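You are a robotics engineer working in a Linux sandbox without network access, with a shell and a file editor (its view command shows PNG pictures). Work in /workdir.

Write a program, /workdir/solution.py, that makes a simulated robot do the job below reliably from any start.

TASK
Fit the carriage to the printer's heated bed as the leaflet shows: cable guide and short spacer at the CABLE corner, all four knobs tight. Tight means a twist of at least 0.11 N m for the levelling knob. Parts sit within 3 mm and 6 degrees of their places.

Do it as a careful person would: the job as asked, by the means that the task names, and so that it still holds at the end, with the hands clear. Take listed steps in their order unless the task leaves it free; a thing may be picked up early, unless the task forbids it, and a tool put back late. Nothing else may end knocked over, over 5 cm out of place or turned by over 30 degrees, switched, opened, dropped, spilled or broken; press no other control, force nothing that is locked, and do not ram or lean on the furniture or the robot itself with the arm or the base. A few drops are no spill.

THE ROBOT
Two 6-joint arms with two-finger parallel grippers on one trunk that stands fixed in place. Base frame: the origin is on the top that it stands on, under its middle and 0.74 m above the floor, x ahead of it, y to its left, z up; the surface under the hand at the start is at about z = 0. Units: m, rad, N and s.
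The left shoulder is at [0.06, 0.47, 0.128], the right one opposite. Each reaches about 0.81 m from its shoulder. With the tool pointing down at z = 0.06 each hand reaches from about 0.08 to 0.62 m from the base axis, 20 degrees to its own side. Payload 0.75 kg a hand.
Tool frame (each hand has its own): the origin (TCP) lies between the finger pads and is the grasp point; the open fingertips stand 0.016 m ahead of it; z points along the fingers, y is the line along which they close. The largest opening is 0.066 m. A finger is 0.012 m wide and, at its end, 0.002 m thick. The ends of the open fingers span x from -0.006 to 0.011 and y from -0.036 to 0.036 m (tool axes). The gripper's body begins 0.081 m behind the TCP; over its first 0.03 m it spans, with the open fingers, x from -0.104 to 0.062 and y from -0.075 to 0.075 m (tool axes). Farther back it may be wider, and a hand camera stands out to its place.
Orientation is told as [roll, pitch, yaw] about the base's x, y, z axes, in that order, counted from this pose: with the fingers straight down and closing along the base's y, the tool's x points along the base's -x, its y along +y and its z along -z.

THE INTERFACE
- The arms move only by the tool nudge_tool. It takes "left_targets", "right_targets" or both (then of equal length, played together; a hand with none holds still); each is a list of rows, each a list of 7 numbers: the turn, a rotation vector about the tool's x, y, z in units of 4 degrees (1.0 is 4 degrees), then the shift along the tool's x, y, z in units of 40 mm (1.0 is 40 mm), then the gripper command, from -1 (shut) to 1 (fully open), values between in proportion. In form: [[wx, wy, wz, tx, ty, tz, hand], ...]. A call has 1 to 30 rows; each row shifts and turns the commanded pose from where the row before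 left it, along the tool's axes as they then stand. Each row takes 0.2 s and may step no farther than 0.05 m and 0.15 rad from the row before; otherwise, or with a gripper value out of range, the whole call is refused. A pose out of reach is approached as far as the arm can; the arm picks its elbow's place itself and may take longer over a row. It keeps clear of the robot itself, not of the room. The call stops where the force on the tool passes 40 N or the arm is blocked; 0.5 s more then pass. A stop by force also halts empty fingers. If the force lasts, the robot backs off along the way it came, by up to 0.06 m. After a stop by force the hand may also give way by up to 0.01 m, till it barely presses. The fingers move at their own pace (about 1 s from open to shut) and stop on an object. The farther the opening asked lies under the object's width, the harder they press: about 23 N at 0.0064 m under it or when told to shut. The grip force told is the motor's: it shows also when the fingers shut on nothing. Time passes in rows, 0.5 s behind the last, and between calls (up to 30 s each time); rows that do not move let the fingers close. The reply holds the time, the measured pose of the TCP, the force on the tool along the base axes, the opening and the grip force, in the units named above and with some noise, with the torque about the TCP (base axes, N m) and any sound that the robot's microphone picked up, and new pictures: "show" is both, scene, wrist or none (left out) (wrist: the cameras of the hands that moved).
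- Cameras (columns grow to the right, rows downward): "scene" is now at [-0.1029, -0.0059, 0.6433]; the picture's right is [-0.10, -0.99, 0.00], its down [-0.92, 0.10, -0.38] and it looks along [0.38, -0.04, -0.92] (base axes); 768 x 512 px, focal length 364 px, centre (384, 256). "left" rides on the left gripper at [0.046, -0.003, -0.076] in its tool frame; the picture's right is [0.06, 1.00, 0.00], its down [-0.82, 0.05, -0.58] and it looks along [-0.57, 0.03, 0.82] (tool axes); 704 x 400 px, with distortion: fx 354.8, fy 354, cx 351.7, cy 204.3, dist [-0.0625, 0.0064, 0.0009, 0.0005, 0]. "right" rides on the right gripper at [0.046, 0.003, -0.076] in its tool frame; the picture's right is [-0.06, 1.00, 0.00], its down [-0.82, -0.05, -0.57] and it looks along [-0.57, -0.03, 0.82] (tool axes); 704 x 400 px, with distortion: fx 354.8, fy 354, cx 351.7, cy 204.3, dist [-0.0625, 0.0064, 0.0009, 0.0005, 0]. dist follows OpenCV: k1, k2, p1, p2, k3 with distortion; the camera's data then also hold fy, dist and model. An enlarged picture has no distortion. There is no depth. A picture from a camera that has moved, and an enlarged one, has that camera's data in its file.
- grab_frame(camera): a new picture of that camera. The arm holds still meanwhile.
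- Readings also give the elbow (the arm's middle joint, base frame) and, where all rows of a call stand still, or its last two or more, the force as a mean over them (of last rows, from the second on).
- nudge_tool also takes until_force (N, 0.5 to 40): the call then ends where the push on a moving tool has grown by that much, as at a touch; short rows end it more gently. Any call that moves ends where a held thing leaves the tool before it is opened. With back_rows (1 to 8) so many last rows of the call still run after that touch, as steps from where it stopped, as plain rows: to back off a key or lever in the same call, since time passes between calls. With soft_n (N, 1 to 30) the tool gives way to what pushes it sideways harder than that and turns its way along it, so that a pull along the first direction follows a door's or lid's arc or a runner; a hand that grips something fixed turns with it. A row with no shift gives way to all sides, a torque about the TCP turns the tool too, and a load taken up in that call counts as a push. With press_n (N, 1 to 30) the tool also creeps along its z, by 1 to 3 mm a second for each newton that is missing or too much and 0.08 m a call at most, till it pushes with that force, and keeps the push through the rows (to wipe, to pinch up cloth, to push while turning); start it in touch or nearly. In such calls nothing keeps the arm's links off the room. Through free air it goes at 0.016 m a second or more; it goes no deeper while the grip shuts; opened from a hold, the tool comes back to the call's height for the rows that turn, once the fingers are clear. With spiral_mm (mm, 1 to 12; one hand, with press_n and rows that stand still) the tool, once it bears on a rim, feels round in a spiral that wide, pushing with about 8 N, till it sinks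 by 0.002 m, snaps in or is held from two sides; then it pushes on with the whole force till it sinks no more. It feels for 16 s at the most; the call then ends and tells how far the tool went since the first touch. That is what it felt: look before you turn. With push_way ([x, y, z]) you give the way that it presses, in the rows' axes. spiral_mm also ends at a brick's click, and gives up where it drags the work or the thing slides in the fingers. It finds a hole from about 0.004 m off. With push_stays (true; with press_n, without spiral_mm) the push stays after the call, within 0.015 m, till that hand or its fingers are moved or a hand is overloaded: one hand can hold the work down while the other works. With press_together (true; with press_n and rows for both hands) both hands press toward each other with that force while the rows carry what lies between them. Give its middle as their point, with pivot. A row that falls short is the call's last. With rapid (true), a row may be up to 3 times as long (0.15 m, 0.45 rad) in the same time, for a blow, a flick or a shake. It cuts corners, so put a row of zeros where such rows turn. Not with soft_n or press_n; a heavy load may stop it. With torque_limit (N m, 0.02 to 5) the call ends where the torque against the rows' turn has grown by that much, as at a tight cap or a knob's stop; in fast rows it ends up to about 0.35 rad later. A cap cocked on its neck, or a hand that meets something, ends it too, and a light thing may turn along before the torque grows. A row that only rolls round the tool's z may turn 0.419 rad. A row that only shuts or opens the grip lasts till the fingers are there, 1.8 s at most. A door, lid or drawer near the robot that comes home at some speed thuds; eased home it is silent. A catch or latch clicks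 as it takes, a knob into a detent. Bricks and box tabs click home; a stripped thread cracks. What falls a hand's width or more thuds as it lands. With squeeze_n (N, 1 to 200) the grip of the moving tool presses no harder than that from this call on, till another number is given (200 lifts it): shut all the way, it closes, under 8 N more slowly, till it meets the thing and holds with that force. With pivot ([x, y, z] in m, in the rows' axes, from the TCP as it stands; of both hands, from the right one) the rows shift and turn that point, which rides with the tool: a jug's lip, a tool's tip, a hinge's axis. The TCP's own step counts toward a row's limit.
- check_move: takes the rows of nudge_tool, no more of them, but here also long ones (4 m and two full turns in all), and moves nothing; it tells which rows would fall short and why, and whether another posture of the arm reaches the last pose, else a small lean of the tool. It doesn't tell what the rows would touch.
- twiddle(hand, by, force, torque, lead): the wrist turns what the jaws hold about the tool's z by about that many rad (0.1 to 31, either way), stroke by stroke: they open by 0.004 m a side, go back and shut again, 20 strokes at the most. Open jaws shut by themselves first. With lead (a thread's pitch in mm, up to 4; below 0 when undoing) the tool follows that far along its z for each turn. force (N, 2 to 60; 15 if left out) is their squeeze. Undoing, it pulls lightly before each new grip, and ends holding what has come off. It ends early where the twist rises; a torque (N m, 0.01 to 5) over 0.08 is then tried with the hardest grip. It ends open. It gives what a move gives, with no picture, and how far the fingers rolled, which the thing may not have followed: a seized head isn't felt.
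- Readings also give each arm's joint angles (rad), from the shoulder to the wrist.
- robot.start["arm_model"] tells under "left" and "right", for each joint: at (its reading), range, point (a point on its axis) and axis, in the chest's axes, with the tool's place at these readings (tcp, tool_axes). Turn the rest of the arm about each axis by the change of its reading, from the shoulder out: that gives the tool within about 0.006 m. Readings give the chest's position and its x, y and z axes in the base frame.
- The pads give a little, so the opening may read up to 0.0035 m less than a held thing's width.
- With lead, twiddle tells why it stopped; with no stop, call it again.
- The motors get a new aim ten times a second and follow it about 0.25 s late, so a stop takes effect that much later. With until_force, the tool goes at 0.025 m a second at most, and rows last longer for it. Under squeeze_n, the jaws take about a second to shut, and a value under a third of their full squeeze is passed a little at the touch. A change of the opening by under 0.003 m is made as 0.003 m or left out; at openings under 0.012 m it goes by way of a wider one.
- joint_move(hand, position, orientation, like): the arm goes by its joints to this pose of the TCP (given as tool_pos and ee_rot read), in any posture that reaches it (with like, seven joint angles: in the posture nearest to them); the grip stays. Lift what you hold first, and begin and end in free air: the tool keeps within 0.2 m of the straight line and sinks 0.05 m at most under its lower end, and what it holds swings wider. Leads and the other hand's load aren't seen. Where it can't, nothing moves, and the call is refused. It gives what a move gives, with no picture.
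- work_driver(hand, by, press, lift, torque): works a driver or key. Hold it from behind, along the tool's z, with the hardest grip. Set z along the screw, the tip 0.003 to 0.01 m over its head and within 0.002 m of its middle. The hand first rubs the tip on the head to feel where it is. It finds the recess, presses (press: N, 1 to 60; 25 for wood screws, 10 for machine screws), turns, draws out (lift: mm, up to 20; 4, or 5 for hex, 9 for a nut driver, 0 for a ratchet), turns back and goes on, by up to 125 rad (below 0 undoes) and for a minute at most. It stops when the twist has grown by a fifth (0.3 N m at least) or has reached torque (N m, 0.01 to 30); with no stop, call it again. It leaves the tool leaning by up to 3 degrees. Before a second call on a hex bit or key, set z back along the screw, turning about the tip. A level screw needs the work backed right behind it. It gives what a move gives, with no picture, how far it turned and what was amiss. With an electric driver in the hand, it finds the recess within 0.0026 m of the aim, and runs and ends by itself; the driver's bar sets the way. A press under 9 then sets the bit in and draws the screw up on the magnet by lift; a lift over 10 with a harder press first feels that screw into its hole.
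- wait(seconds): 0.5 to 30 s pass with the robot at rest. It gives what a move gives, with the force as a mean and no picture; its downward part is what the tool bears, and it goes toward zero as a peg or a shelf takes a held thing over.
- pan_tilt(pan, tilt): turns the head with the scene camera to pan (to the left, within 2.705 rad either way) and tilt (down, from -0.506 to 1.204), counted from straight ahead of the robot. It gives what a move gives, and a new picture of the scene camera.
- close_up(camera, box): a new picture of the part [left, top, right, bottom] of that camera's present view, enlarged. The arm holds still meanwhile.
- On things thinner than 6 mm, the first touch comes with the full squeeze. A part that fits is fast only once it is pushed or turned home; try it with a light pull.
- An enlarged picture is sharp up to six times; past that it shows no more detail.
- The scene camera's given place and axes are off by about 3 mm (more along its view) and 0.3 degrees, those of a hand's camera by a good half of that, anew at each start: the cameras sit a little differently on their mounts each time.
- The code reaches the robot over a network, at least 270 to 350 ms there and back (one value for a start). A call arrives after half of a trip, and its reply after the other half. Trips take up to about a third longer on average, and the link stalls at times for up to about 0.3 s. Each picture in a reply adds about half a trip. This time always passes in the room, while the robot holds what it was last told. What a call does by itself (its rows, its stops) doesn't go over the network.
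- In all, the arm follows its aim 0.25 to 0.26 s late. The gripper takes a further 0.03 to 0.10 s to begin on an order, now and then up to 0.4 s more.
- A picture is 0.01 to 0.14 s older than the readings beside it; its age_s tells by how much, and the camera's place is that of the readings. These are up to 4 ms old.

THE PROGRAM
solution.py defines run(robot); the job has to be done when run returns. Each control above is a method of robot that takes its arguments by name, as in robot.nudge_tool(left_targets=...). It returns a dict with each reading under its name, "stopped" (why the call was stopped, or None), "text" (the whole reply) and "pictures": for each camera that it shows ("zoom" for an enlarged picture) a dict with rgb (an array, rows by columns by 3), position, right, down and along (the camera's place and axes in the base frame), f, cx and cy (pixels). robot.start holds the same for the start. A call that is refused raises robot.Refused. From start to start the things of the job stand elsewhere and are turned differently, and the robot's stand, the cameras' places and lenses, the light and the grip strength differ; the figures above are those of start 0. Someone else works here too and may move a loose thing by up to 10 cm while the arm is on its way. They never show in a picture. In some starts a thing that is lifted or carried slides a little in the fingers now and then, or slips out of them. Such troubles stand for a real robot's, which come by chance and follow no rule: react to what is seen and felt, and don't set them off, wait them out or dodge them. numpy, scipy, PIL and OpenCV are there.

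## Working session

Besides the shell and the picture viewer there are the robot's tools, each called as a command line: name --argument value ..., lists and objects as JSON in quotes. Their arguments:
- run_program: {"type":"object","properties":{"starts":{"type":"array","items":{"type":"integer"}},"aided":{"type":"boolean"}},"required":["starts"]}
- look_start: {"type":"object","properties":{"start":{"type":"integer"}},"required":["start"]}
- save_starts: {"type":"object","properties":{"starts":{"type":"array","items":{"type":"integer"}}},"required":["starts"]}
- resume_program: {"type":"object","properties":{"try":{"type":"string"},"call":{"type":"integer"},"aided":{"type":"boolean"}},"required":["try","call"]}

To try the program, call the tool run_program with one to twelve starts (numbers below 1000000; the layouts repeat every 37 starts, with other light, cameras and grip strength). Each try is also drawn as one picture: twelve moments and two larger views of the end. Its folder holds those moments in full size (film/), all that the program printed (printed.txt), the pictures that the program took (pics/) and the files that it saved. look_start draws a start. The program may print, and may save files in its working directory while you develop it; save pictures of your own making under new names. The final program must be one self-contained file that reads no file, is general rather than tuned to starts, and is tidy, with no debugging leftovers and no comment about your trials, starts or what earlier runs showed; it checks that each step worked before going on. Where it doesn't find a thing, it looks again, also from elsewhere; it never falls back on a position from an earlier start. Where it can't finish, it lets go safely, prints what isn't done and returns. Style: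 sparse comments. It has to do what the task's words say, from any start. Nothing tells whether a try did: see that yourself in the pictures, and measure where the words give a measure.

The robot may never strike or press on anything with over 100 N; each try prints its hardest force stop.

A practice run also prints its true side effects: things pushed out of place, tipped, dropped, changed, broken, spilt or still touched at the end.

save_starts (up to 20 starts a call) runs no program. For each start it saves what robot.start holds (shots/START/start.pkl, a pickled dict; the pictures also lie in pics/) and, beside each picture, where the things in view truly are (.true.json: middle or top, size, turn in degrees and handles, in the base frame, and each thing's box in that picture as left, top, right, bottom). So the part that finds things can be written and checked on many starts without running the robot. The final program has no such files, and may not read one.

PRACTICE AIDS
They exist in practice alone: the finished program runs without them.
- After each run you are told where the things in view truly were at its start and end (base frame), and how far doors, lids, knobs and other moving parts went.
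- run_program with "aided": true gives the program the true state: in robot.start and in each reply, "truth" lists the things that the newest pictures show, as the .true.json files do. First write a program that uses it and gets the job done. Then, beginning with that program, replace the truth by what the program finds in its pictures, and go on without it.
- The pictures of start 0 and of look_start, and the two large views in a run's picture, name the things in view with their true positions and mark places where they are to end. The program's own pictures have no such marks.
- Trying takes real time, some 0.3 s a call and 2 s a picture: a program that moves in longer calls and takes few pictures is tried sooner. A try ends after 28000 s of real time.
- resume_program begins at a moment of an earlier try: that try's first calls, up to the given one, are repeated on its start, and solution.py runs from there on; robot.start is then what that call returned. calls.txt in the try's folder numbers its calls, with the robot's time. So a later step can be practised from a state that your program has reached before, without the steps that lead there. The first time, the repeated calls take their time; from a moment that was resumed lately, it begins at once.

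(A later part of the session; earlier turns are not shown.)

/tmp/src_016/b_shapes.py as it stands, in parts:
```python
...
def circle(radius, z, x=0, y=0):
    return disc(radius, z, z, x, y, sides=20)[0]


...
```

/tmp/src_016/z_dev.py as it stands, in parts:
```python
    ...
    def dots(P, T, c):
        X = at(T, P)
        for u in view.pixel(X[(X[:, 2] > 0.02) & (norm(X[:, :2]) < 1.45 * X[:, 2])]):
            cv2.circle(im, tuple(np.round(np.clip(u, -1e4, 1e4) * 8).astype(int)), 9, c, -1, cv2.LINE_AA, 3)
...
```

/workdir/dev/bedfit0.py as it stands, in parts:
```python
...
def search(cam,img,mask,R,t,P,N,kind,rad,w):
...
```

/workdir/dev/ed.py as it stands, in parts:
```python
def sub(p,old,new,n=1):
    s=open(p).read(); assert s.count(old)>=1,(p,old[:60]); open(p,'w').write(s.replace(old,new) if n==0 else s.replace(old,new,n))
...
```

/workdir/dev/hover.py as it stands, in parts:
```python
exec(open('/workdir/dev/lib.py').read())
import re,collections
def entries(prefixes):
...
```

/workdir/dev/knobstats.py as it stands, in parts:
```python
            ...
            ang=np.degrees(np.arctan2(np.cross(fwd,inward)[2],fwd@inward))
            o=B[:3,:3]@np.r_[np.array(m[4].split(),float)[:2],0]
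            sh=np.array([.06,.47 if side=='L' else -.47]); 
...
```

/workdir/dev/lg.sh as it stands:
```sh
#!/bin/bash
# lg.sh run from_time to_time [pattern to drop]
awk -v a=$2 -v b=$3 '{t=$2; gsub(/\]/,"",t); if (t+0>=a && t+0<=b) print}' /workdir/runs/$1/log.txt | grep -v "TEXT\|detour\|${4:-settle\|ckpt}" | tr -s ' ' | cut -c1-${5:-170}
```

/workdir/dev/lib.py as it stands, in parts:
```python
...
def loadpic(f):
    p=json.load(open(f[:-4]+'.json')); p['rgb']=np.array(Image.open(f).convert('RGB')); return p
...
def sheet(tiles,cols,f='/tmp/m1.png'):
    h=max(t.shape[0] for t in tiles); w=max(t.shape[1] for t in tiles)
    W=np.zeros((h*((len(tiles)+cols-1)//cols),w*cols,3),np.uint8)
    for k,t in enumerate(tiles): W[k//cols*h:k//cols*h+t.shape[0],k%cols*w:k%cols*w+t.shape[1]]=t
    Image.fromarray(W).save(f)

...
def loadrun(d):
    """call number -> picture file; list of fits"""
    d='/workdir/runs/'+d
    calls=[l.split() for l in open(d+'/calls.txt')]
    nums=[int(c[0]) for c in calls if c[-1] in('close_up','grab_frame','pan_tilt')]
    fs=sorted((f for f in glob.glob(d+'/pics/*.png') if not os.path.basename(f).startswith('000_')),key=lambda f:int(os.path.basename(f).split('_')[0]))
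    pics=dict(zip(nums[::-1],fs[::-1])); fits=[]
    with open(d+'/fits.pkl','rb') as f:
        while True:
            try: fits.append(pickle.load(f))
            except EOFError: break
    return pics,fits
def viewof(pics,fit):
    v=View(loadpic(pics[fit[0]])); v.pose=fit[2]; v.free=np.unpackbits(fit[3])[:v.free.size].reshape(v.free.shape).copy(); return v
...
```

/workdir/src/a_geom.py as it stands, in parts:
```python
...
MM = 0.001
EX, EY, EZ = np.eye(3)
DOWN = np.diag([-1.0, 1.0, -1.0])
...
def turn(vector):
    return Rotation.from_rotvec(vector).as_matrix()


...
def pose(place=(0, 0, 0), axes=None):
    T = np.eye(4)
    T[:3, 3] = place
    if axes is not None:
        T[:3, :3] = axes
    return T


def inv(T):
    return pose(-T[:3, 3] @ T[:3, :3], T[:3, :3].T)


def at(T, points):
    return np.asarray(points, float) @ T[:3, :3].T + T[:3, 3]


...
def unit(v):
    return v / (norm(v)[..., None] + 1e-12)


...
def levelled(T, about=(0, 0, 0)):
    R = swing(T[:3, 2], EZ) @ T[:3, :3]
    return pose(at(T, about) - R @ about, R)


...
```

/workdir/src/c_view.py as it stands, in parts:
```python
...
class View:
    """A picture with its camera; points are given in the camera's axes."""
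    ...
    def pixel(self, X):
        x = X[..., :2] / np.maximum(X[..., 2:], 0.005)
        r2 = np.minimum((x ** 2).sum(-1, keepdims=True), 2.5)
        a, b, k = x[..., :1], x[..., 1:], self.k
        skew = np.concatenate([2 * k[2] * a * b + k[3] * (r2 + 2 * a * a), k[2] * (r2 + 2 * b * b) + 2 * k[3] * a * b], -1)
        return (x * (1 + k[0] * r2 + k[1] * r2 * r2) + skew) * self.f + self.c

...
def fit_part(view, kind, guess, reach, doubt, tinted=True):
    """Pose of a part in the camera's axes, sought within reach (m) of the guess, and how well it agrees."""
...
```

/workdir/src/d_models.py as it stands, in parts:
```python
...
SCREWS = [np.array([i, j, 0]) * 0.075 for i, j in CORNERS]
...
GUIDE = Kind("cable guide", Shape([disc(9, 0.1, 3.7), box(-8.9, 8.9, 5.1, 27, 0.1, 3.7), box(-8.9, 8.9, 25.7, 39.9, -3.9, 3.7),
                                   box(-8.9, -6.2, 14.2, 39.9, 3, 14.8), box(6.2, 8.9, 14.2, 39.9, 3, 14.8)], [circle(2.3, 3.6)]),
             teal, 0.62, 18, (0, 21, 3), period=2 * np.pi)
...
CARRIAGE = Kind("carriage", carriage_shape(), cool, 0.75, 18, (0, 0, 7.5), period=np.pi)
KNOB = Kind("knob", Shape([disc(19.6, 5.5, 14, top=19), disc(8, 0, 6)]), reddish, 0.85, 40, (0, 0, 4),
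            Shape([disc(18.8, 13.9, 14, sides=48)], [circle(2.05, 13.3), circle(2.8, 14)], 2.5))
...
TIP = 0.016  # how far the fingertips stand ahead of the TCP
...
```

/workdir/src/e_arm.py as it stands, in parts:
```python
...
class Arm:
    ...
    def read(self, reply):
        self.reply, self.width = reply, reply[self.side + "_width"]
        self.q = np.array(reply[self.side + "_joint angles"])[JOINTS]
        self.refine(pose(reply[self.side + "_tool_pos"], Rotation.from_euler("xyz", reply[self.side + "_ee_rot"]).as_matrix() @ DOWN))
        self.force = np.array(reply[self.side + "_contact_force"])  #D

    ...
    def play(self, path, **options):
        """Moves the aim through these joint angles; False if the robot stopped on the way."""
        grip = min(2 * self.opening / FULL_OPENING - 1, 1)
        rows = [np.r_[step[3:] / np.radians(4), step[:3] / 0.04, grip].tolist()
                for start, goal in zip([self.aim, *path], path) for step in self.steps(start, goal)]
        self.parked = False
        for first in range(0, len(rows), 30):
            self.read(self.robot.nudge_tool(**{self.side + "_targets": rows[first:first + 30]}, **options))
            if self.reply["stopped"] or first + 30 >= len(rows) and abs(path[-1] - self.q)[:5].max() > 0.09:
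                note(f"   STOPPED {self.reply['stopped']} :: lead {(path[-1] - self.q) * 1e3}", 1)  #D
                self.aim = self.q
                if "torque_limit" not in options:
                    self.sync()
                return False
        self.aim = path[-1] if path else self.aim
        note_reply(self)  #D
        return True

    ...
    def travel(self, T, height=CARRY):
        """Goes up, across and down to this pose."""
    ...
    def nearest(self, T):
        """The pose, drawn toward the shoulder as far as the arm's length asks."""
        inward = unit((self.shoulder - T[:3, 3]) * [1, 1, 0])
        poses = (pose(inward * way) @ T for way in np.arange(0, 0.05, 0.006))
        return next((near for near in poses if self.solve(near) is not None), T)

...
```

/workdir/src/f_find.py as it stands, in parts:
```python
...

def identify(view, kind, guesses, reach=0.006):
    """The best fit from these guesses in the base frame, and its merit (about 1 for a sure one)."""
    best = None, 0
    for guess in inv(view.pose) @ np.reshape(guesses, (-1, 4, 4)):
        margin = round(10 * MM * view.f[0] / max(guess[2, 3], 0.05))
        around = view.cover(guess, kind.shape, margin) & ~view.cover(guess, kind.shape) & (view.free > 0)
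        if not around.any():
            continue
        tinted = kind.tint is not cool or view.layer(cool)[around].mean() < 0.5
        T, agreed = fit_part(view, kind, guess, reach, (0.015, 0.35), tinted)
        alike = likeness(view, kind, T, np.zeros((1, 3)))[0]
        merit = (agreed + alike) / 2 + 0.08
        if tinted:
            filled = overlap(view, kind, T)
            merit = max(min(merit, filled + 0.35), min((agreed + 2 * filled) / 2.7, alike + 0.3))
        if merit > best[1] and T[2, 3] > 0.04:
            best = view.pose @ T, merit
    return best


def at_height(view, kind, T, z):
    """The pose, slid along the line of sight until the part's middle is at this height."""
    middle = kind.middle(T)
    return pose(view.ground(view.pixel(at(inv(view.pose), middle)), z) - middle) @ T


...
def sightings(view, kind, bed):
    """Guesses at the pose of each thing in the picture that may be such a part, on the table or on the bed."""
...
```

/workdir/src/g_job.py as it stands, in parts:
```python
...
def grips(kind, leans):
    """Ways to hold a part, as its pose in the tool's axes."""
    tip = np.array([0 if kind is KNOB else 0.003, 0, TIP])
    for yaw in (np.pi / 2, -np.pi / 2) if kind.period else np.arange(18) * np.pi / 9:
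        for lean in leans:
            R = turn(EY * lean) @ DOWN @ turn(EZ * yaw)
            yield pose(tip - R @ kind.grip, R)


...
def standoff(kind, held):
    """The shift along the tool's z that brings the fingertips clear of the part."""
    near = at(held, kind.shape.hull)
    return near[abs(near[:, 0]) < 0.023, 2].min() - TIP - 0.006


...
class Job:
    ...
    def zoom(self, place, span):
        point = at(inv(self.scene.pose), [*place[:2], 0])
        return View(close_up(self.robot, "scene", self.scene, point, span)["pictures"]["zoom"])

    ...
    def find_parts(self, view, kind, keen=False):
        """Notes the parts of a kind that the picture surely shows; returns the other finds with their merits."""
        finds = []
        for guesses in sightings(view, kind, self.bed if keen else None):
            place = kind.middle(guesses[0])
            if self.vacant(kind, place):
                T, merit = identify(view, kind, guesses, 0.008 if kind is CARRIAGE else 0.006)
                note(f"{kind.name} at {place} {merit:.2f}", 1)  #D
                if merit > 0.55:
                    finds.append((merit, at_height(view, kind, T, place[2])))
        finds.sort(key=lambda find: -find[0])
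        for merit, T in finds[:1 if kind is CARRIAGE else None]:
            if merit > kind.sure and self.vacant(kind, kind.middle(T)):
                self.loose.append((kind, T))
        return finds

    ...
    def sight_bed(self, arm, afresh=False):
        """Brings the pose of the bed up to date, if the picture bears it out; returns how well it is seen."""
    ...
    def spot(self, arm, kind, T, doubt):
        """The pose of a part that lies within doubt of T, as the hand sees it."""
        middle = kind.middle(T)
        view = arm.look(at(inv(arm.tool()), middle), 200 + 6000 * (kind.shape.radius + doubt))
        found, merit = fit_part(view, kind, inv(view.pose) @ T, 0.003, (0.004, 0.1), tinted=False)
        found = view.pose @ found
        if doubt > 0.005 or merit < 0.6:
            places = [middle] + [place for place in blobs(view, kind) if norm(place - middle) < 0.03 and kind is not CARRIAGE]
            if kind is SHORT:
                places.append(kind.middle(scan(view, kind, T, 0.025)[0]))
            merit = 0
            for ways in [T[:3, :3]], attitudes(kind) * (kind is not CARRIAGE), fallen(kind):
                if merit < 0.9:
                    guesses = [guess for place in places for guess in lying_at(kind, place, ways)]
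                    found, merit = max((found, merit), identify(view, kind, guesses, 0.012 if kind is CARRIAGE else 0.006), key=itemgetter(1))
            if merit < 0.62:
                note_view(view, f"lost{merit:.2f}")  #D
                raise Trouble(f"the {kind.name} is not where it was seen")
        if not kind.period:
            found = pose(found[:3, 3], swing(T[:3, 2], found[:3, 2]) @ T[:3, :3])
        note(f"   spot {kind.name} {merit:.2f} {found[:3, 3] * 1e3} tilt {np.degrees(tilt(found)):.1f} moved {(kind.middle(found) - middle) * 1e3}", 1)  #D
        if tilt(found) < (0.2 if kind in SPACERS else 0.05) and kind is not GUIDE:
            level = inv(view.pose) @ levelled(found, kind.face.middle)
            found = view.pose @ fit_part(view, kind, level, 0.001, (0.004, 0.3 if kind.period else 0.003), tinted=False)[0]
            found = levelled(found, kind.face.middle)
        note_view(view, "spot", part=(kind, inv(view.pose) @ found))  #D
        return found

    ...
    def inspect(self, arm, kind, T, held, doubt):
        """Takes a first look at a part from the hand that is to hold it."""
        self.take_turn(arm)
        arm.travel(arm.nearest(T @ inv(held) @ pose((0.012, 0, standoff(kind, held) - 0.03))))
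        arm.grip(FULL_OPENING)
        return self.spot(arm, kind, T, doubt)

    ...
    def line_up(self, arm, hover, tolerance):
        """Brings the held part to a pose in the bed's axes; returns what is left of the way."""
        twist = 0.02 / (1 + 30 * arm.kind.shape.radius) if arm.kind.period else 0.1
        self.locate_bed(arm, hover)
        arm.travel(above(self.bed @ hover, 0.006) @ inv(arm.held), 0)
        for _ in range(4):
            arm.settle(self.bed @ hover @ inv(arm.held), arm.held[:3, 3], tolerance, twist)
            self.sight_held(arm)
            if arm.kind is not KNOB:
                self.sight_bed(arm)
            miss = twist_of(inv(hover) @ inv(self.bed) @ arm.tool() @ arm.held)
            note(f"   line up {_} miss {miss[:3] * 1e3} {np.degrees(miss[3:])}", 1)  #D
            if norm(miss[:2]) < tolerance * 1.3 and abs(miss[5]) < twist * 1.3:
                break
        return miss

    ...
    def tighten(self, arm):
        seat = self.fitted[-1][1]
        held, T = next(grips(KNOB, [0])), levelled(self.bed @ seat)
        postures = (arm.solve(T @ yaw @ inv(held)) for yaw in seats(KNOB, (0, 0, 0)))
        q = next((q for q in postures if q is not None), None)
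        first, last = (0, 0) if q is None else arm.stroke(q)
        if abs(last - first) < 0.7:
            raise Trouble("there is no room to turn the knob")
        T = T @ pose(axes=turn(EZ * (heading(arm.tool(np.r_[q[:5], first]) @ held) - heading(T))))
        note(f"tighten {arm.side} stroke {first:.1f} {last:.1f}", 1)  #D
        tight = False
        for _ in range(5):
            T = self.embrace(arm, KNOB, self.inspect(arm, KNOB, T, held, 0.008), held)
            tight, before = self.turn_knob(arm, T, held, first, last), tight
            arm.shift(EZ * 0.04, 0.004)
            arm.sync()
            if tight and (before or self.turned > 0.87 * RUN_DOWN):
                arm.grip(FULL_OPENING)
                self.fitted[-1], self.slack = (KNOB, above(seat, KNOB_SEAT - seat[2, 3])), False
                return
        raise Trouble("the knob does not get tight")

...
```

```bash
cd /workdir && cat > /tmp/k.py <<'E'
__name__='x'
exec(open('/workdir/dev/hover.py').read())
tiles=[]
for e in entries(('019_start21','019_start22','019_start23','019_start41','019_start51')):
    if e['n']>1: continue
    B,K,k,h,b=e['B'],e['K'],e['k'],e['h'],e['b']
    v=viewof(e['pics'],b); T=b[4]
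    c=v.pixel(at(T,SCREWS[k]+EZ*0.032)); S=5; M=np.array([[S,0,100-c[0]*S],[0,S,100-c[1]*S]])
    im=cv2.warpAffine((255*(v.rgb/255)**.75).astype(np.uint8),M,(200,200),flags=cv2.INTER_CUBIC)
    uv=v.pixel(at(T,SCREWS[k]+np.vstack([circle(2,38)[::3],circle(2,30)[::12]])*MM))@M[:,:2].T+M[:,2]; dots(im,uv,(255,0,0),6)
    fwd=unit(h[2][:3,2]*[1,1,0]); o=np.array([fwd,np.cross(EZ,fwd)])@K[:3,:3]@np.r_[e['at'][:2],0]
    cv2.putText(im,f"{e['run'][9:]} {e['side']}{k} "+(f"{o[0]:.1f},{o[1]:.1f}" if e['short']<2.5 else 'X'),(3,14),0,.5,(255,255,0),1)
    tiles.append(im)
sheet(tiles,7)
E
python3 /tmp/k.py
```

```text
(no output)
```

View /tmp/m1.png

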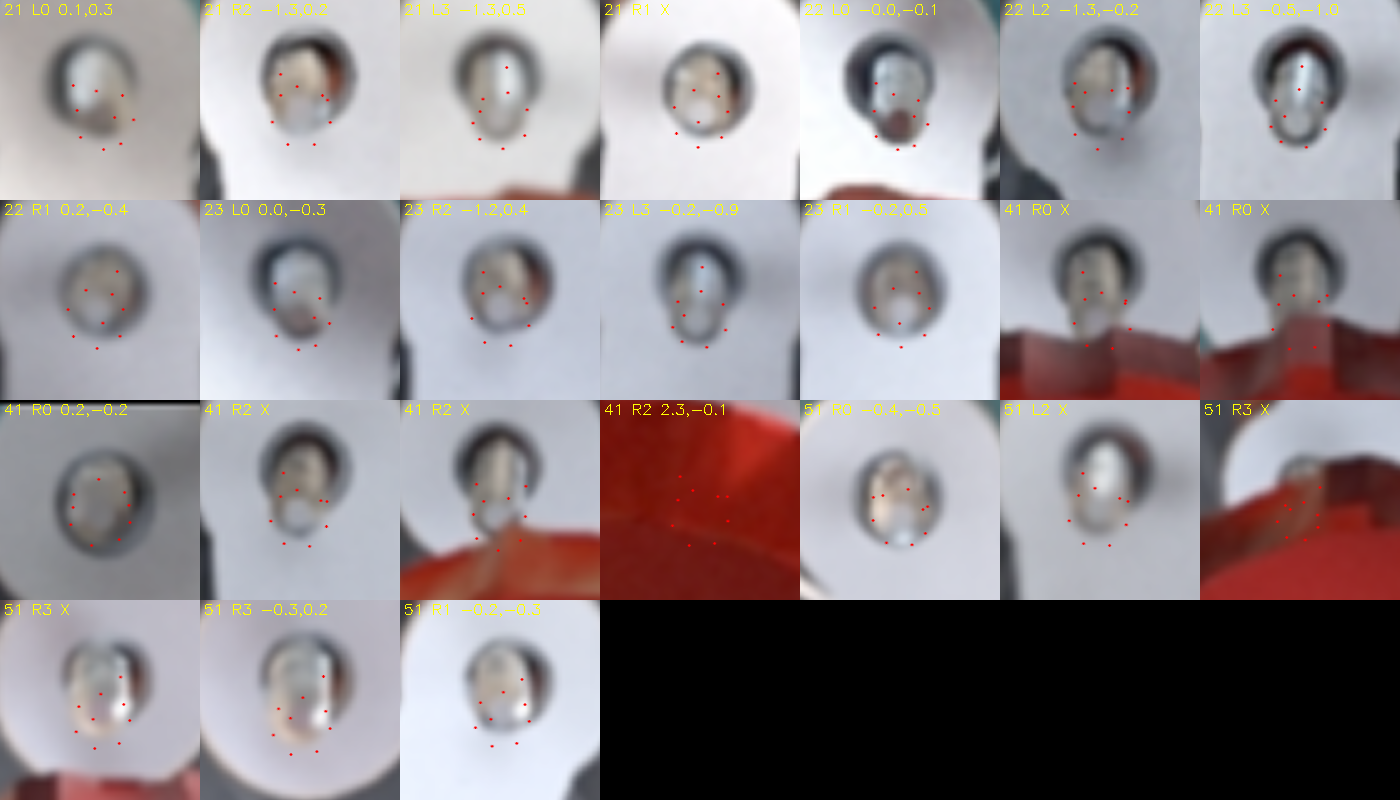

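```bash
cd /workdir && sed -n 26,60p dev/hover.py; cat /tmp/b.py | head -30
```

```text
  out=[]
  for e in entries(('018','019')):
    B,K,k,h=e['B'],e['K'],e['k'],e['h']
    v=viewof(e['pics'],h); v.hide(h[5][1],KNOB.shape); guess=inv(v.pose)@B; tip=SCREWS[k]+EZ*SCREW_TIP
    fwd=unit(h[2][:3,2]*[1,1,0]); ax=np.array([fwd,np.cross(EZ,fwd),EZ]); inward=unit((B[:3,3]-at(B,SCREWS[k]))*[1,1,0])
    res=[]
    for doubt in (0.0014,0.012),(0.002,0.003,0.0002):
        T,ag=fit_bed(v,guess,0.003,doubt,at(guess,tip),e['load'])
        res.append((ax@(at(v.pose@T,tip)-at(B,tip))*1e3,ag))
    o=ax@B[:3,:3]@np.r_[e['at'][:2],0]; aim=ax@(K[:3,3]-at(B,tip))*1e3
    out.append((e['run'],e['call'],e['side'],k,e['n'],int(fwd@inward<0)*180,e['short'],o,aim,res))
  pickle.dump(out,open('/tmp/hover.pkl','wb'))
import pickle,numpy as np,collections
np.set_printoptions(precision=2,suppress=True,linewidth=200,sign=' ')
out=pickle.load(open('/tmp/hover.pkl','rb'))
ok=[r for r in out if r[6]<2.5 and np.hypot(*r[7][:2])<2]
for j in range(len(out[0][9])):
  for ang in 0,180:
    g=[r for r in ok if r[5]==ang]; a=np.array([r[7][:2] for r in g]); c=np.array([r[9][j][0][:2] for r in g])
    print(j,ang,len(g),'at',a.mean(0),a.std(0),'corr',c.mean(0),c.std(0),'at-corr',(a-c).mean(0),(a-c).std(0),np.mean([r[9][j][1] for r in g],0))
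for r in out:
    if r[6]>2.5: print(r[0][1:3],r[0][9:],r[1],r[2],r[3],r[5],r[6],'aim',r[8][:2],'corr',r[9][-1][0],'off',(r[8]-r[9][-1][0])[:2],r[9][-1][1])
```

```bash
cd /workdir && sed -i "s/o=ax@B\[:3,:3\]@np.r_/o=ax@K[:3,:3]@np.r_/" dev/hover.py && sed -i "s/o=B\[:3,:3\]@np.r_/o=K[:3,:3]@np.r_/" dev/knobstats.py && time python3 dev/hover.py && python3 /tmp/b.py
```

```text
0 0 71 at [-0.4  -0.07] [ 0.47  0.42] corr [-0.21 -0.05] [ 0.35  0.34] at-corr [-0.19 -0.03] [ 0.38  0.46] [ 0.66  0.5   0.68  0.02  0.62]
0 180 18 at [-0.17  0.01] [ 0.3   0.38] corr [ 0.09 -0.19] [ 0.13  0.3 ] at-corr [-0.26  0.2 ] [ 0.25  0.3 ] [ 0.65  0.5   0.3   0.02  0.21]
1 0 71 at [-0.4  -0.07] [ 0.47  0.42] corr [-0.11 -0.05] [ 0.32  0.35] at-corr [-0.29 -0.03] [ 0.38  0.43] [ 0.67  0.5   0.67  0.02  0.59]
1 180 18 at [-0.17  0.01] [ 0.3   0.38] corr [-0.02 -0.19] [ 0.16  0.29] at-corr [-0.15  0.2 ] [ 0.25  0.3 ] [ 0.65  0.5   0.3   0.01  0.21]
18 3 1051 R 1 0 4.0 aim [-0.23  0.07] corr [ 0.5   0.71 -0.06] off [-0.73 -0.64] [ 0.71  0.64  0.68  0.    0.45]
18 4 488 R 0 180 7.1 aim [-0.3  -0.53] corr [-0.57 -0.05  0.01] off [ 0.27 -0.48] [ 0.6   0.38  0.    0.09  0.12]
18 4 499 R 0 180 6.8 aim [-0.1 -0.2] corr [-0.22 -0.4  -0.03] off [ 0.12  0.2 ] [ 0.64  0.29  0.    0.22  0.14]
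18 4 512 R 0 180 5.0 aim [-1.09 -0.48] corr [-1.53 -0.19 -0.06] off [ 0.43 -0.3 ] [ 0.64  0.29  0.    0.38  0.12]
18 4 523 R 0 180 7.8 aim [ 0.89  0.63] corr [-0.47 -0.26 -0.02] off [ 1.35  0.89] [ 0.62  0.29  0.    0.29  0.25]
18 4 537 R 0 180 7.0 aim [ 0.26 -0.44] corr [-0.38 -0.67 -0.03] off [ 0.64  0.23] [ 0.62  0.14  0.    0.25  0.12]
18 4 578 R 0 180 6.8 aim [-0.43  0.19] corr [-0.24 -0.5  -0.03] off [-0.19  0.69] [ 0.5   0.44  0.    0.12  0.36]
18 4 590 R 0 180 6.7 aim [ 0.33 -0.13] corr [-0.37 -0.68 -0.02] off [ 0.7   0.55] [ 0.5   0.38  0.    0.25  0.5 ]
18 4 629 R 0 180 7.3 aim [-0.03  0.4 ] corr [-0.41 -0.68 -0.11] off [ 0.38  1.08] [ 0.5   0.44  0.55  0.    0.45]
18 4 640 R 0 180 6.2 aim [ 0.14  0.39] corr [-0.1  -0.84 -0.03] off [ 0.24  1.23] [ 0.45  0.45  0.5   0.12  0.5 ]
18 4 782 R 2 0 4.5 aim [-0.18 -0.39] corr [-0.4  -0.79 -0.08] off [ 0.22  0.4 ] [ 0.81  0.57  0.57  0.    0.9 ]
18 4 795 R 2 0 6.0 aim [-0.1   0.63] corr [-0.4  -0.66 -0.09] off [ 0.3   1.28] [ 0.77  0.64  0.56  0.    0.9 ]
18 4 1039 R 1 180 4.8 aim [-0.19 -0.14] corr [ 0.32 -0.79 -0.  ] off [-0.51  0.65] [ 0.69  0.62  0.29  0.    0.  ]
19 21 785 R 1 0 4.6 aim [-0.04 -0.31] corr [ 0.15  0.44  0.12] off [-0.19 -0.75] [ 0.69  0.69  0.78  0.    0.47]
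19 25 701 R 1 0 5.9 aim [ 0.34  0.1 ] corr [-0.04  0.19  0.05] off [ 0.39 -0.09] [ 0.59  0.71  0.68  0.    0.51]
19 41 597 R 0 180 5.6 aim [-0.22 -0.32] corr [-1.48  0.06 -0.04] off [ 1.27 -0.38] [ 0.64  0.38  0.    0.1   0.14]
19 41 610 R 0 180 6.3 aim [-0.26  0.38] corr [-1.73 -0.52 -0.04] off [ 1.47  0.9 ] [ 0.62  0.29  0.    0.12  0.14]
19 41 623 R 0 180 6.1 aim [-1.25  0.75] corr [-0.9  -0.38 -0.03] off [-0.34  1.13] [ 0.54  0.29  0.    0.14  0.12]
19 41 635 R 0 180 6.7 aim [ 0.27 -0.82] corr [-0.83 -0.4  -0.03] off [ 1.1  -0.42] [ 0.58  0.29  0.    0.29  0.14]
19 41 679 R 0 180 6.0 aim [-0.22  0.86] corr [-1.15 -0.65 -0.01] off [ 0.93  1.51] [ 0.55  0.    0.    0.    0.25]
19 41 692 R 0 180 5.4 aim [-1.33  0.19] corr [-0.77 -0.63 -0.02] off [-0.56  0.82] [ 0.55  0.29  0.    0.14  0.29]
19 41 703 R 0 180 5.3 aim [ 0.61 -0.54] corr [-0.51 -0.55 -0.03] off [ 1.12  0.01] [ 0.5   0.29  0.    0.25  0.29]
19 41 875 R 2 0 5.4 aim [ 0.12 -0.02] corr [-0.31 -0.45 -0.09] off [ 0.42  0.42] [ 0.75  0.58  0.08  0.    0.78]
19 41 912 R 2 0 3.3 aim [-0.1  -0.66] corr [-0.11 -0.8   0.01] off [ 0.01  0.14] [ 0.58  0.57  0.71  0.    0.67]
19 41 923 R 2 0 2.8 aim [-1.57  0.46] corr [-0.05 -1.18 -0.03] off [-1.52  1.64] [ 0.5   0.58  0.71  0.    0.71]
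19 51 657 L 2 0 4.8 aim [-0.06  0.4 ] corr [-0.36 -0.22 -0.01] off [ 0.3   0.62] [ 0.69  0.65  0.65  0.    0.75]
19 51 675 L 2 0 5.4 aim [ 0.06  0.63] corr [-0.65  0.17 -0.01] off [ 0.71  0.46] [ 0.67  0.72  0.21  0.    0.77]
19 51 816 R 3 180 6.6 aim [ 0.14 -0.07] corr [-0.48 -0.07 -0.01] off [ 0.63  0.  ] [ 0.58  0.45  0.17  0.    0.14]
19 51 881 R 3 180 7.8 aim [ 0.01 -0.51] corr [-0.03  0.55 -0.  ] off [ 0.04 -1.06] [ 0.53  0.64  0.38  0.    0.4 ]
real	0m13.028s
user	0m12.740s
sys	0m0.184s
```

```bash
cd /workdir && cat > /tmp/s.py <<'E'
import re,glob,numpy as np,collections
np.set_printoptions(precision=2,suppress=True,linewidth=200,sign=' ')
rows=[]
for f in sorted(glob.glob('runs/01[89]_*/log.txt')):
    mv={int(l.split()[0]):l for l in open(f.replace('log','moves'))}
    L=open(f).read().splitlines()
    for a,b in zip(L,L[1:]):
        m=re.match(r'\[(\d+) \d+\]\s+slide (\S+) told (\S+) went \[(.*?)\]',b)
        if m and 'pick miss' in a and float(m[3])>7 and int(m[1]) in mv:
            l=mv[int(m[1])]; side=l.split()[2]; p=np.array(re.search(r'p \[(.*?)\]',l)[1].split(),float)
            r=p[:2]-[60,470 if side=='left' else -470]; d=np.hypot(*r); r/=d
            w=np.array(m[4].split(),float)
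            rows.append((f[5:-8],side,d,w[:2]@r,r[0]*w[1]-r[1]*w[0],w[2],float(m[3])))
for side in 'left','right':
  for lo,hi in (0,250),(250,350),(350,450),(450,520),(520,600):
    s=np.array([r[3:] for r in rows if r[1]==side and lo<=r[2]<hi])
    if len(s): print(side,lo,len(s),s.mean(0),s.std(0))
E
python3 /tmp/s.py; sh dev/lg.sh 019_start41 1096 1113 'ckpt' 210;  awk '$1>=591 && $1<=598' runs/019_start41/moves.txt | tr -s ' ' | cut -c1-220
```

```text
left 0 54 [ 0.03 -0.06 -7.69  8.  ] [ 1.    0.77  0.66  0.  ]
left 250 133 [ 0.18 -0.38 -7.61  8.  ] [ 0.74  0.49  0.67  0.  ]
left 350 75 [ 0.08 -0.47 -7.75  8.  ] [ 0.55  0.57  0.76  0.  ]
left 450 30 [ 0.11 -0.23 -7.18  8.  ] [ 0.75  0.47  1.04  0.  ]
left 520 6 [ 0.32 -0.25 -8.17  8.  ] [ 0.74  0.09  1.39  0.  ]
right 0 8 [ 0.15  0.2  -7.48  8.  ] [ 0.58  0.28  0.73  0.  ]
right 250 20 [ 0.28  0.33 -7.73  8.  ] [ 0.57  0.42  0.47  0.  ]
right 350 58 [ 0.07  0.38 -7.87  8.  ] [ 0.55  0.34  0.53  0.  ]
right 450 50 [ 0.18  0.46 -7.75  8.  ] [ 0.54  0.36  0.8   0.  ]
right 520 50 [ 0.08  0.4  -7.63  8.  ] [ 0.53  0.48  1.11  0.  ]
[588 1096] settle 0 miss [ 1.11 -1.38 -3.92] spin [-0.48 0.17 0.04] dq [ 2.03 -10.3 6.8 2.51 -5.09 3.17] trim [-0.34 -8.26 1.21 -2.14 -2.82 -0.44] sg [ 1. 1. 1. 1. -1. 1.]
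[589 1096] sight held 0.83 moved [-0.02 -0.01 0.04] [ 0.06 0.09 -0. ] width 0.0378
[590 1096] sight bed 1 1 [0.79 0.38 0.17 0.13 0.85] moved [-8.46 4.52 0.88] [0.61 0.11 0.72]
[592 1102] settle 0 miss [0.56 0.61 2.92] spin [ 0.55 -0.12 0.06] dq [ 1.68 7.99 -5.31 -3.8 6.41 2.84] trim [ 1.28 -16.5 6.65 -0.13 -6.9 2.09] sg [ 1. 1. 1. 1. -1. 1.]
[593 1105] settle 1 miss [-0.91 -0.12 0.02] spin [-0.06 0.1 0.05] dq [-0.9 1.37 -2.51 -0.77 -0.66 0.06] trim [ 2.63 -10.11 2.4 -3.17 -1.77 4.36] sg [ 1. 1. 1. 1. -1. 1.]
[594 1108] settle 2 miss [ 0.13 -0.38 -0.05] spin [0.03 0.03 0.06] dq [ 0.85 1.57 -3.14 -0.71 1.72 1.87] trim [ 2.23 -9.49 1.27 -3.52 -2.07 4.39] sg [ 1. 1. 1. 1. -1. 1.]
[595 1108] sight held 0.84 moved [-0.01 -0.01 0. ] [ 0.06 -0.01 0. ] width 0.0378
[595 1108] line up 0 miss [ 0.37 -0.16 -0.06] [ 0.02 -0.02 0.06]
[596 1110] slide 11.9 told 9.0 went [ 0.18 0.5 -5.08] F [11. 13.3 14.4]
[597 1112] slide 11.9 told 15.1 went [ 1.03 1.82 -6.37] F [10.4 13. 16. ]
[597 1112] entry knob short 5.6 at [-0.28 2.07 5.56 12.21 2.12 0.07]
[599 1113] sight held 0.60 moved [-0.42 -0.01 1.2 ] [ 0.03 2.38 -0.01] width 0.0378
591 1099.0 right p [385.55 -8.66 63.67] q [ 0.93 0.87 0.74 0.03 1.6 -0.02] lead [ 4.95 -51.14 0.42 -6.62 -1.23 1.69] F [17.6, 23.1, 1.0] M [-0.19, 0.27, -0.04] w 0.0378 
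592 1101.8 right p [385.7 -7.35 66.7 ] q [ 0.93 0.85 0.77 0.03 1.57 -0.02] lead [ 4.97 -6.51 -2.66 0.07 1.51 7.93] F [4.0, 4.2, 5.6] M [-0.34, 0.09, 0.06] w 0.0378 
593 1104.7 right p [384.3 -7.86 63.81] q [ 0.93 0.86 0.77 0.03 1.57 -0.01] lead [ 3.73 -6.74 -4.11 0.05 -0.43 7.42] F [-2.6, -5.5, 1.8] M [0.02, -0.14, 0.01] w 0.0378 
594 1107.7 right p [385.32 -8.15 63.73] q [ 0.93 0.86 0.77 0.03 1.57 -0.02] lead [ 5.08 -5.92 -5.86 -0.23 1.65 9.26] F [-3.3, -5.7, 1.5] M [-0.02, -0.08, 0.06] w 0.0378 
596 1109.9 right p [385.5 -7.64 58.65] q [ 0.93 0.86 0.78 0.03 1.56 -0.01] lead [ 4.78 -4.64 4.83 -0.4 -8.27 7.66] F [11.0, 13.3, 14.4] M [-0.39, 0.2, 0.04] w 0.0378 
597 1111.5 right p [386.35 -6.32 57.36] q [ 0.93 0.86 0.79 0.03 1.54 -0.01] lead [ 4.66 0.64 10.81 -0.55 -9.55 8.14] F [10.4, 13.0, 16.0] M [-0.36, 0.17, 0.0] w 0.0378 
598 1113.0 right p [385.39 -7.12 69.45] q [ 0.93 0.86 0.75 0.03 1.59 -0.01] lead [ -0.66 -35.24 -17.37 0.25 6.75 -0.61] F [-2.7, -3.9, -5.3] M [0.22, -0.16, -0.03] w 0.0378 
```

```bash
cd /workdir && grep -l "spiral_mm" dev/* runs/*/solution.py 2>/dev/null | head; grep -l "press_n" dev/* runs/*/solution.py 2>/dev/null | head -5; ls runs | cut -c1-3 | uniq -c | tr '\n' ' '; grep -h ckpt runs/019_start41/log.txt runs/019_start51/log.txt | tr -s ' ' | tr '\n' ';'
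```

```text
      8 016      10 017      12 018      12 019 [17 32] ckpt 0 False call 17;[26 55] ckpt 0 False call 26;[285 536] ckpt 1 False call 285;[360 676] ckpt 2 False call 360;[395 739] ckpt 3 False call 395;[457 855] ckpt 4 False call 457;[491 912] ckpt 5 False call 491;[526 978] ckpt 6 False call 526;[549 1018] ckpt 6 False call 549;[747 1378] ckpt 7 True call 747;[826 1570] ckpt 7 False call 826;[17 32] ckpt 0 False call 17;[28 62] ckpt 0 False call 28;[104 203] ckpt 1 False call 104;[290 543] ckpt 2 False call 290;[350 663] ckpt 3 False call 350;[414 765] ckpt 4 False call 414;[491 914] ckpt 5 False call 491;[526 983] ckpt 6 False call 526;[556 1034] ckpt 7 True call 556;[633 1216] ckpt 7 False call 633;[692 1320] ckpt 8 True call 692;[763 1497] ckpt 8 False call 763;[855 1680] ckpt 8 False call 855;[947 1865] ckpt 9 True call 947;[1023 2034] ckpt 9 False call 1023;[1109 2216] ckpt 10 True call 1109;[1179 2391] ckpt 10 False call 1179;
```

```bash
cd /workdir && sh dev/lg.sh 019_start51 2025 2150 'ckpt\|settle\|slide\|snug\| at \[0' 170 | head -30; awk '$1>=1020 && $1<=1027' runs/019_start51/moves.txt | tr -s ' ' | cut -c1-220; sed -n 1022,1026p runs/019_start51/calls.txt; sh dev/lg.sh 019_start51 300 440 'ckpt\|settle\|slide\|snug\| at \[0\|sight held' 170 | head -40
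```

```text
[1018 2026] rolled to -1.79 turned 38.1 twist 0.276 w 0.0377 F [8.2 7.7 3. ]
[1024 2040] STOPPED None :: lead [ 62.6 -62.86 117.34 -21.29 -100.29 258.34]
[1026 2043] TROUBLE the right arm is blocked on its way
[1031 2053] bed [ 0.31 -0.09 0. -0. 0.01 2.93] [0.33 0.91 0.98 0. 0.77]
[1035 2062] spot knob 0.98 [ 80.54 115.3 1.61] tilt 1.0 moved [ 3.47 -3.85 -7.4 ]
[1035 2062] knob by left cost 3.81 lean 0.00 direct False
[1040 2071] spot knob 0.83 [ 79.61 116.35 0.97] tilt 0.6 moved [-1.05 0.63 0. ]
[1040 2071] pick miss [ 0.92 2.15 16.97]
[1043 2077] gripped 0.0382 held [-0.17 0. 14.93] tilt 0.1
[1045 2080] sight held 0.79 moved [-0.21 0.01 0.68] [-0.19 0.26 0. ] width 0.0382
[1045 2080] rest 1.26 of 13 [0.07 0. 0. ]
[1048 2089] sight held 0.81 moved [ 0.11 0.13 -0.09] [-0.44 0.1 0. ] width 0.0382
[1049 2089] sight bed 1 1 [0.9 0.81 0.95 0. 0.75] moved [ 0.27 1.54 -1.67] [0.47 0.24 0.31]
[1059 2117] spot knob 1.01 [247.84 -71.42 5.76] tilt 0.7 moved [5.11 2.3 3.51]
[1059 2117] knob by right cost 0.35 lean 0.00 direct True
[1065 2134] spot knob 0.74 [247.87 -71.48 5.77] tilt 0.2 moved [ 0.47 -0.12 -0.44]
[1065 2134] pick miss [-0.31 0.09 17.23]
[1069 2142] gripped 0.0377 held [ 0.61 0. 15.46] tilt 0.1
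[1070 2144] STOPPED stopped in row 6 (right hand): the held thing left the tool; the commanded pose is now the measured one :: lead [ -1.24 -44.81 -22.82 2.43 20.16 -0.02
[1071 2145] TROUBLE the knob is not in the fingers
1020 2030.4 right p [406.93 -27.24 92.82] q [ 0.93 0.85 0.7 -0.07 1.63 -1.79] lead [ -0.52 -6.96 -20.78 0.58 16.52 11.09] F [7.0, 7.7, -1.9] M [0.19, -0.04, 0.01] w 0.0517 
1022 2032.8 right p [406.82 -27.85 94.28] q [ 0.93 0.85 0.69 -0.07 1.64 -1.79] lead [ 0.19 -19.89 -3.6 0.92 -2.39 0.71] F [-12.4, -17.5, -4.5] M [0.29, -0.12, 0.05] w 0.0658 
1026 2043.0 right p [ 79.71 104.04 99.05] q [ 1.67 1.04 0.33 -0.4 1.85 0.82] lead [ 0.45 22.21 -76.39 -8.85 34.64 -15.28] F [2.2, -18.0, -2.0] M [0.26, 0.08, 0.08] w 0.0658 
1022 2032.8 s nudge_tool
1023 2034.3 s wait
1024 2040.3 s nudge_tool
1025 2041.5 s joint_move
1026 2043.0 s nudge_tool
[152 305] sight bed 1 1 [0.76 0.89 0.75 0.61 0. ] moved [-1.44 -2.08 3.04] [-0.12 0.58 -0.27]
[156 310] sight bed 0 1 [0.76 0.86 0.76 0.69 0. ] moved [-0.3 0.09 -0.28] [ 0.78 -0.41 -0.09]
[156 310] line up 0 miss [0.87 0.76 1.57] [-0.86 0.42 0.21]
[160 317] sight bed 0 1 [0.8 0.86 0.69 0.71 0. ] moved [ 0.02 0.18 -0.1 ] [ 0.23 -0.13 -0.15]
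[160 317] line up 1 miss [-0.18 -0.37 0.08] [-0.19 0.08 0.16]
[162 322] entry short spacer short 25.7 at [ 0.62 -1.21 25.7 -11.78 1.65 0.8 ]
[168 329] sight bed 1 1 [0.77 0.89 0.79 0.56 0. ] moved [-0.07 -0.38 -0.18] [-0.95 0.35 0.19]
[176 346] sight bed 0 1 [0.8 0.89 0.82 0.69 0. ] moved [-0.6 0.41 -0.33] [ 0.68 -0.3 -0.08]
[176 346] line up 0 miss [ 0.9 0.84 -1.33] [-0.6 0.07 0.13]
[180 353] sight bed 0 1 [0.8 0.87 0.85 0.67 0. ] moved [-0.62 -0.27 1.04] [-0.07 -0.04 -0.16]
[180 353] line up 1 miss [ 0.79 0. -1.17] [-0.11 -0.08 -0.1 ]
[182 357] entry short spacer short 22.0 at [ 1.58 -0.54 22.05 -1.61 -2.42 4.27]
[188 364] sight bed 1 1 [0.81 0.92 0.91 0.59 0. ] moved [ 0.69 -0.29 -1.1 ] [-0.19 0.08 0.24]
[197 384] sight bed 0 1 [0.79 0.89 0.87 0.79 0. ] moved [ 0.32 0.03 -0.08] [ 0.39 -0.16 -0.19]
[197 384] line up 0 miss [-0.82 0.26 -0.77] [-0.14 -0.03 0.15]
[199 388] entry short spacer short 23.6 at [-0.7 -1.51 23.64 -4.69 0.87 0.63]
[205 395] sight bed 1 1 [0.8 0.92 0.91 0.67 0. ] moved [-0.16 0.2 0.19] [-0.31 0.27 0.22]
[213 412] sight bed 0 1 [0.8 0.89 0.87 0.69 0. ] moved [-0.15 0.19 -0.13] [ 0.24 -0.33 -0.21]
[213 412] line up 0 miss [-0.23 0.45 1.13] [-0.6 0.52 0.34]
[216 418] entry short spacer short 22.0 at [ -0.08 -0.43 21.98 -14.2 9.66 1.28]
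[222 425] sight bed 1 1 [0.81 0.84 0.92 0.64 0. ] moved [-0.46 -0.72 -0.29] [-0.25 0.18 0.2 ]
[226 430] sight bed 0 1 [0.8 0.89 0.89 0.74 0. ] moved [-0.1 -0.12 0.25] [ 0.22 -0.06 -0.11]
[226 430] line up 0 miss [ 0.07 -0.37 1.79] [3.36 3.51 0.2 ]
[228 435] entry short spacer short 24.9 at [-0.98 -0.91 24.92 54.87 61.71 -1.13]
[230 437] TROUBLE the short spacer has tipped in the fingers
```

```bash
cd /workdir && sh dev/lg.sh 019_start51 316 390 'ckpt\|settle\|snug\| at \[0\.\|sight bed' 150 | head -40; grep -h "entry \(short\|long\|cable\|carr\)" runs/01[89]*/log.txt | awk '{for(i=1;i<=NF;i++) if($i=="short" && $(i+2)=="at") {k=$4; n[k]++; v=$(i+1); if(v>3.5) bad[k]=bad[k]" "v}} END {for(k in n) print k,n[k],bad[k]}'
```

```text
[159 317] sight held 0.68 moved [-0.01 -0.01 -0. ] [ 0.05 -0.04 -0. ] width 0.013
[160 317] line up 1 miss [-0.18 -0.37 0.08] [-0.19 0.08 0.16]
[161 320] slide 35.1 told 9.0 went [-0.88 0.27 -7.86] F [2.5 1.7 7.5]
[162 322] slide 35.1 told 17.8 went [-0.42 0.81 -9.41] F [-1.3 -1.7 17.2]
[162 322] entry short spacer short 25.7 at [ 0.62 -1.21 25.7 -11.78 1.65 0.8 ]
[164 323] sight held 0.60 moved [ 0.09 -0.06 -0.62] [-0.13 0.03 -0. ] width 0.0127
[167 329] sight held 0.67 moved [-3.12 0.13 4.05] [ 0.36 -4.91 0.12] width 0.0127
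[175 346] sight held 0.66 moved [-0.18 0.1 0.4 ] [ 0.07 -0.02 0.01] width 0.0127
[176 346] line up 0 miss [ 0.9 0.84 -1.33] [-0.6 0.07 0.13]
[179 353] sight held 0.62 moved [ 0.05 -0.09 -0.06] [0.12 0.05 0.01] width 0.0127
[180 353] line up 1 miss [ 0.79 0. -1.17] [-0.11 -0.08 -0.1 ]
[181 356] slide 33.8 told 9.0 went [-0.32 0.55 -8.35] F [1.1 1. 4.4]
[182 357] slide 33.8 told 18.0 went [ -0.4 0.71 -11.8 ] F [ 0.2 0.9 15.6]
[182 357] entry short spacer short 22.0 at [ 1.58 -0.54 22.05 -1.61 -2.42 4.27]
[184 359] sight held 0.63 moved [ 0.06 -0.02 -0.13] [ 0.07 -0.02 0.01] width 0.0127
[187 364] sight held 0.63 moved [ 0.31 0.02 -0.77] [ 0.12 -0.14 0.01] width 0.0127
[196 384] sight held 0.64 moved [-0.15 -0.1 0.45] [ 0.19 -0.01 0.02] width 0.0127
[197 384] line up 0 miss [-0.82 0.26 -0.77] [-0.14 -0.03 0.15]
[198 387] slide 34.2 told 9.0 went [ 0.62 0.02 -7.21] F [0.4 1.1 5.5]
[199 388] slide 34.2 told 17.2 went [ 0.49 0.27 -10.59] F [ 2.2 0.3 16.6]
[199 388] entry short spacer short 23.6 at [-0.7 -1.51 23.64 -4.69 0.87 0.63]
[201 390] sight held 0.69 moved [-0.03 -0.03 0.02] [ 0.09 -0. 0.01] width 0.0127
carriage 27  12.9 12.8 12.7 13.2
long 97  29.1 30.3 30.2 30.9 28.6 30.2 27.8 31.6 31.1 31.7 29.2 31.4 30.6 32.0 29.7 30.7 30.1 31.3 30.9 29.2 30.7 30.8 30.8 31.3 29.2 29.8 30.5 30.9
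short 46  27.3 25.3 28.4 29.3 8.2 8.5 29.2 8.1 8.2 8.6 26.5 27.2 28.0 28.2 29.4 3.8 3.9 26.7 25.7 22.0 23.6 22.0 24.9 28.2 14.3 3.9
cable 29  29.3 4.2 29.4 31.4 32.7 4.5
```

```bash
cd /workdir && cp -r src /tmp/src_019 && python3 - <<'E'
exec(open('/workdir/dev/ed.py').read())
sub(Ef,"""            if self.reply["stopped"] or first + 30 >= len(rows) and abs(path[-1] - self.q)[:5].max() > 0.09:""",
"""            lag = abs(path[-1] - self.q)[:5].max() * (first + 30 >= len(rows))
            if self.reply["stopped"] or lag > (0.09 if self.q[2] > 0.6 else 0.15):""")
sub(F,"def identify(view, kind, guesses, reach=0.006):","def identify(view, kind, guesses):")
sub(F,"fit_part(view, kind, guess, reach, (0.015, 0.35), tinted)","fit_part(view, kind, guess, 0.01 if kind.period else 0.006, (0.015, 0.35), tinted)")
sub(G,"identify(view, kind, guesses, 0.008 if kind is CARRIAGE else 0.006)","identify(view, kind, guesses)")
sub(G,"identify(view, kind, guesses, 0.012 if kind is CARRIAGE else 0.006), key","identify(view, kind, guesses), key")
sub(G,"""        arm.travel(arm.nearest(T @ inv(held) @ pose((0.012, 0, standoff(kind, held) - 0.03))))
""","""        aside = self.chance.uniform(-0.005, 0.005, 3) * min(self.mishaps, 3)
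        arm.travel(arm.nearest(T @ inv(held) @ pose(aside + [0.012, 0, standoff(kind, held) - 0.03])))
""")
sub(G,"""            if arm.kind is not KNOB:
                self.sight_bed(arm)
""","""            self.sight_bed(arm)
""")
sub(G,"tip = np.array([0 if kind is KNOB else 0.003, 0, TIP])","tip = np.array([0.003, 0, TIP])")
sub(G,"held, T = next(grips(KNOB, [0])), levelled(self.bed @ seat)","held, T = pose(EZ * TIP - DOWN @ KNOB.grip, DOWN), levelled(self.bed @ seat)")
E
cat > /tmp/g.py <<'E'
exec(open('/workdir/dev/lib.py').read())
import re
new=identify
src=open('/tmp/src_019/f_find.py').read(); i=src.index('def identify'); exec(src[i:src.index('def at_height')].replace('def identify','def old'))
for kind,reach in (GUIDE,.006),(CARRIAGE,.008):
  res=[]
  for run in sorted(os.listdir('/workdir/runs')):
    if not run.startswith(('018','019')): continue
    fs=sorted(glob.glob(f'/workdir/runs/{run}/pics/*zoom.png'))[:4]
    v=View(loadpic(fs[3 if kind is GUIDE else 1]))
    gs=sightings(v,kind,None)
    if gs: res.append([max(old(v,kind,g,reach)[1] for g in gs),max(new(v,kind,g)[1] for g in gs)])
  r=np.array(res); print(kind.name,len(r)); print(r.T.round(2))
res=[]
for run in sorted(os.listdir('/workdir/runs')):
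    if not run.startswith(('018','019')): continue
    try: pics,fits=loadrun(run)
    except Exception: continue
    f=[f for f in fits if f[1]=='spot' and f[5][0]=='carriage'][:1]
    if f:
        v=viewof(pics,f[0]); T=f[0][2]@f[0][5][1]; g=[pose((.007,-.005,0))@T@pose(axes=turn(EZ*.05))]
        res.append([old(v,CARRIAGE,g,.012)[1],new(v,CARRIAGE,g)[1]])
print(np.array(res).T.round(2))
E
python3 /tmp/g.py; grep -n "^DOWN" src/a_geom.py
```

```text
cable guide 24
[[0.81 0.93 0.84 0.91 0.73 0.92 0.85 0.78 0.68 0.74 0.84 0.89 0.84 0.89 0.79 0.8  0.84 0.71 0.86 0.87 0.56 0.85 0.86 0.87]
 [0.81 0.93 0.86 0.91 0.83 1.   0.85 0.78 0.9  0.74 0.84 0.89 0.89 0.89 0.79 0.8  0.84 0.71 0.88 0.87 0.69 0.85 0.86 0.88]]
carriage 24
[[0.99 0.92 1.   1.01 0.97 0.98 0.88 1.02 0.91 0.93 1.02 0.98 1.03 0.89 0.98 0.95 0.98 0.98 1.   0.98 0.96 0.86 0.98 0.98]
 [0.99 0.92 1.   1.01 0.97 0.98 0.88 1.02 0.9  0.93 1.02 0.98 1.03 0.89 0.98 0.94 0.98 0.98 1.   0.98 0.96 0.88 0.98 0.98]]
[[1.05 1.05 1.03 1.04 0.85 1.04 1.03 1.03 0.91 1.03 1.04 1.03 1.01 1.02 1.03 1.04 0.94 1.05 1.04 1.04 1.01 1.05 1.04]
 [1.05 1.05 1.03 1.04 0.62 1.04 1.03 1.03 0.92 1.03 1.04 1.03 1.01 1.02 1.03 1.04 0.94 1.05 1.04 1.04 1.01 1.05 1.04]]
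14:DOWN = np.diag([-1.0, 1.0, -1.0])
```

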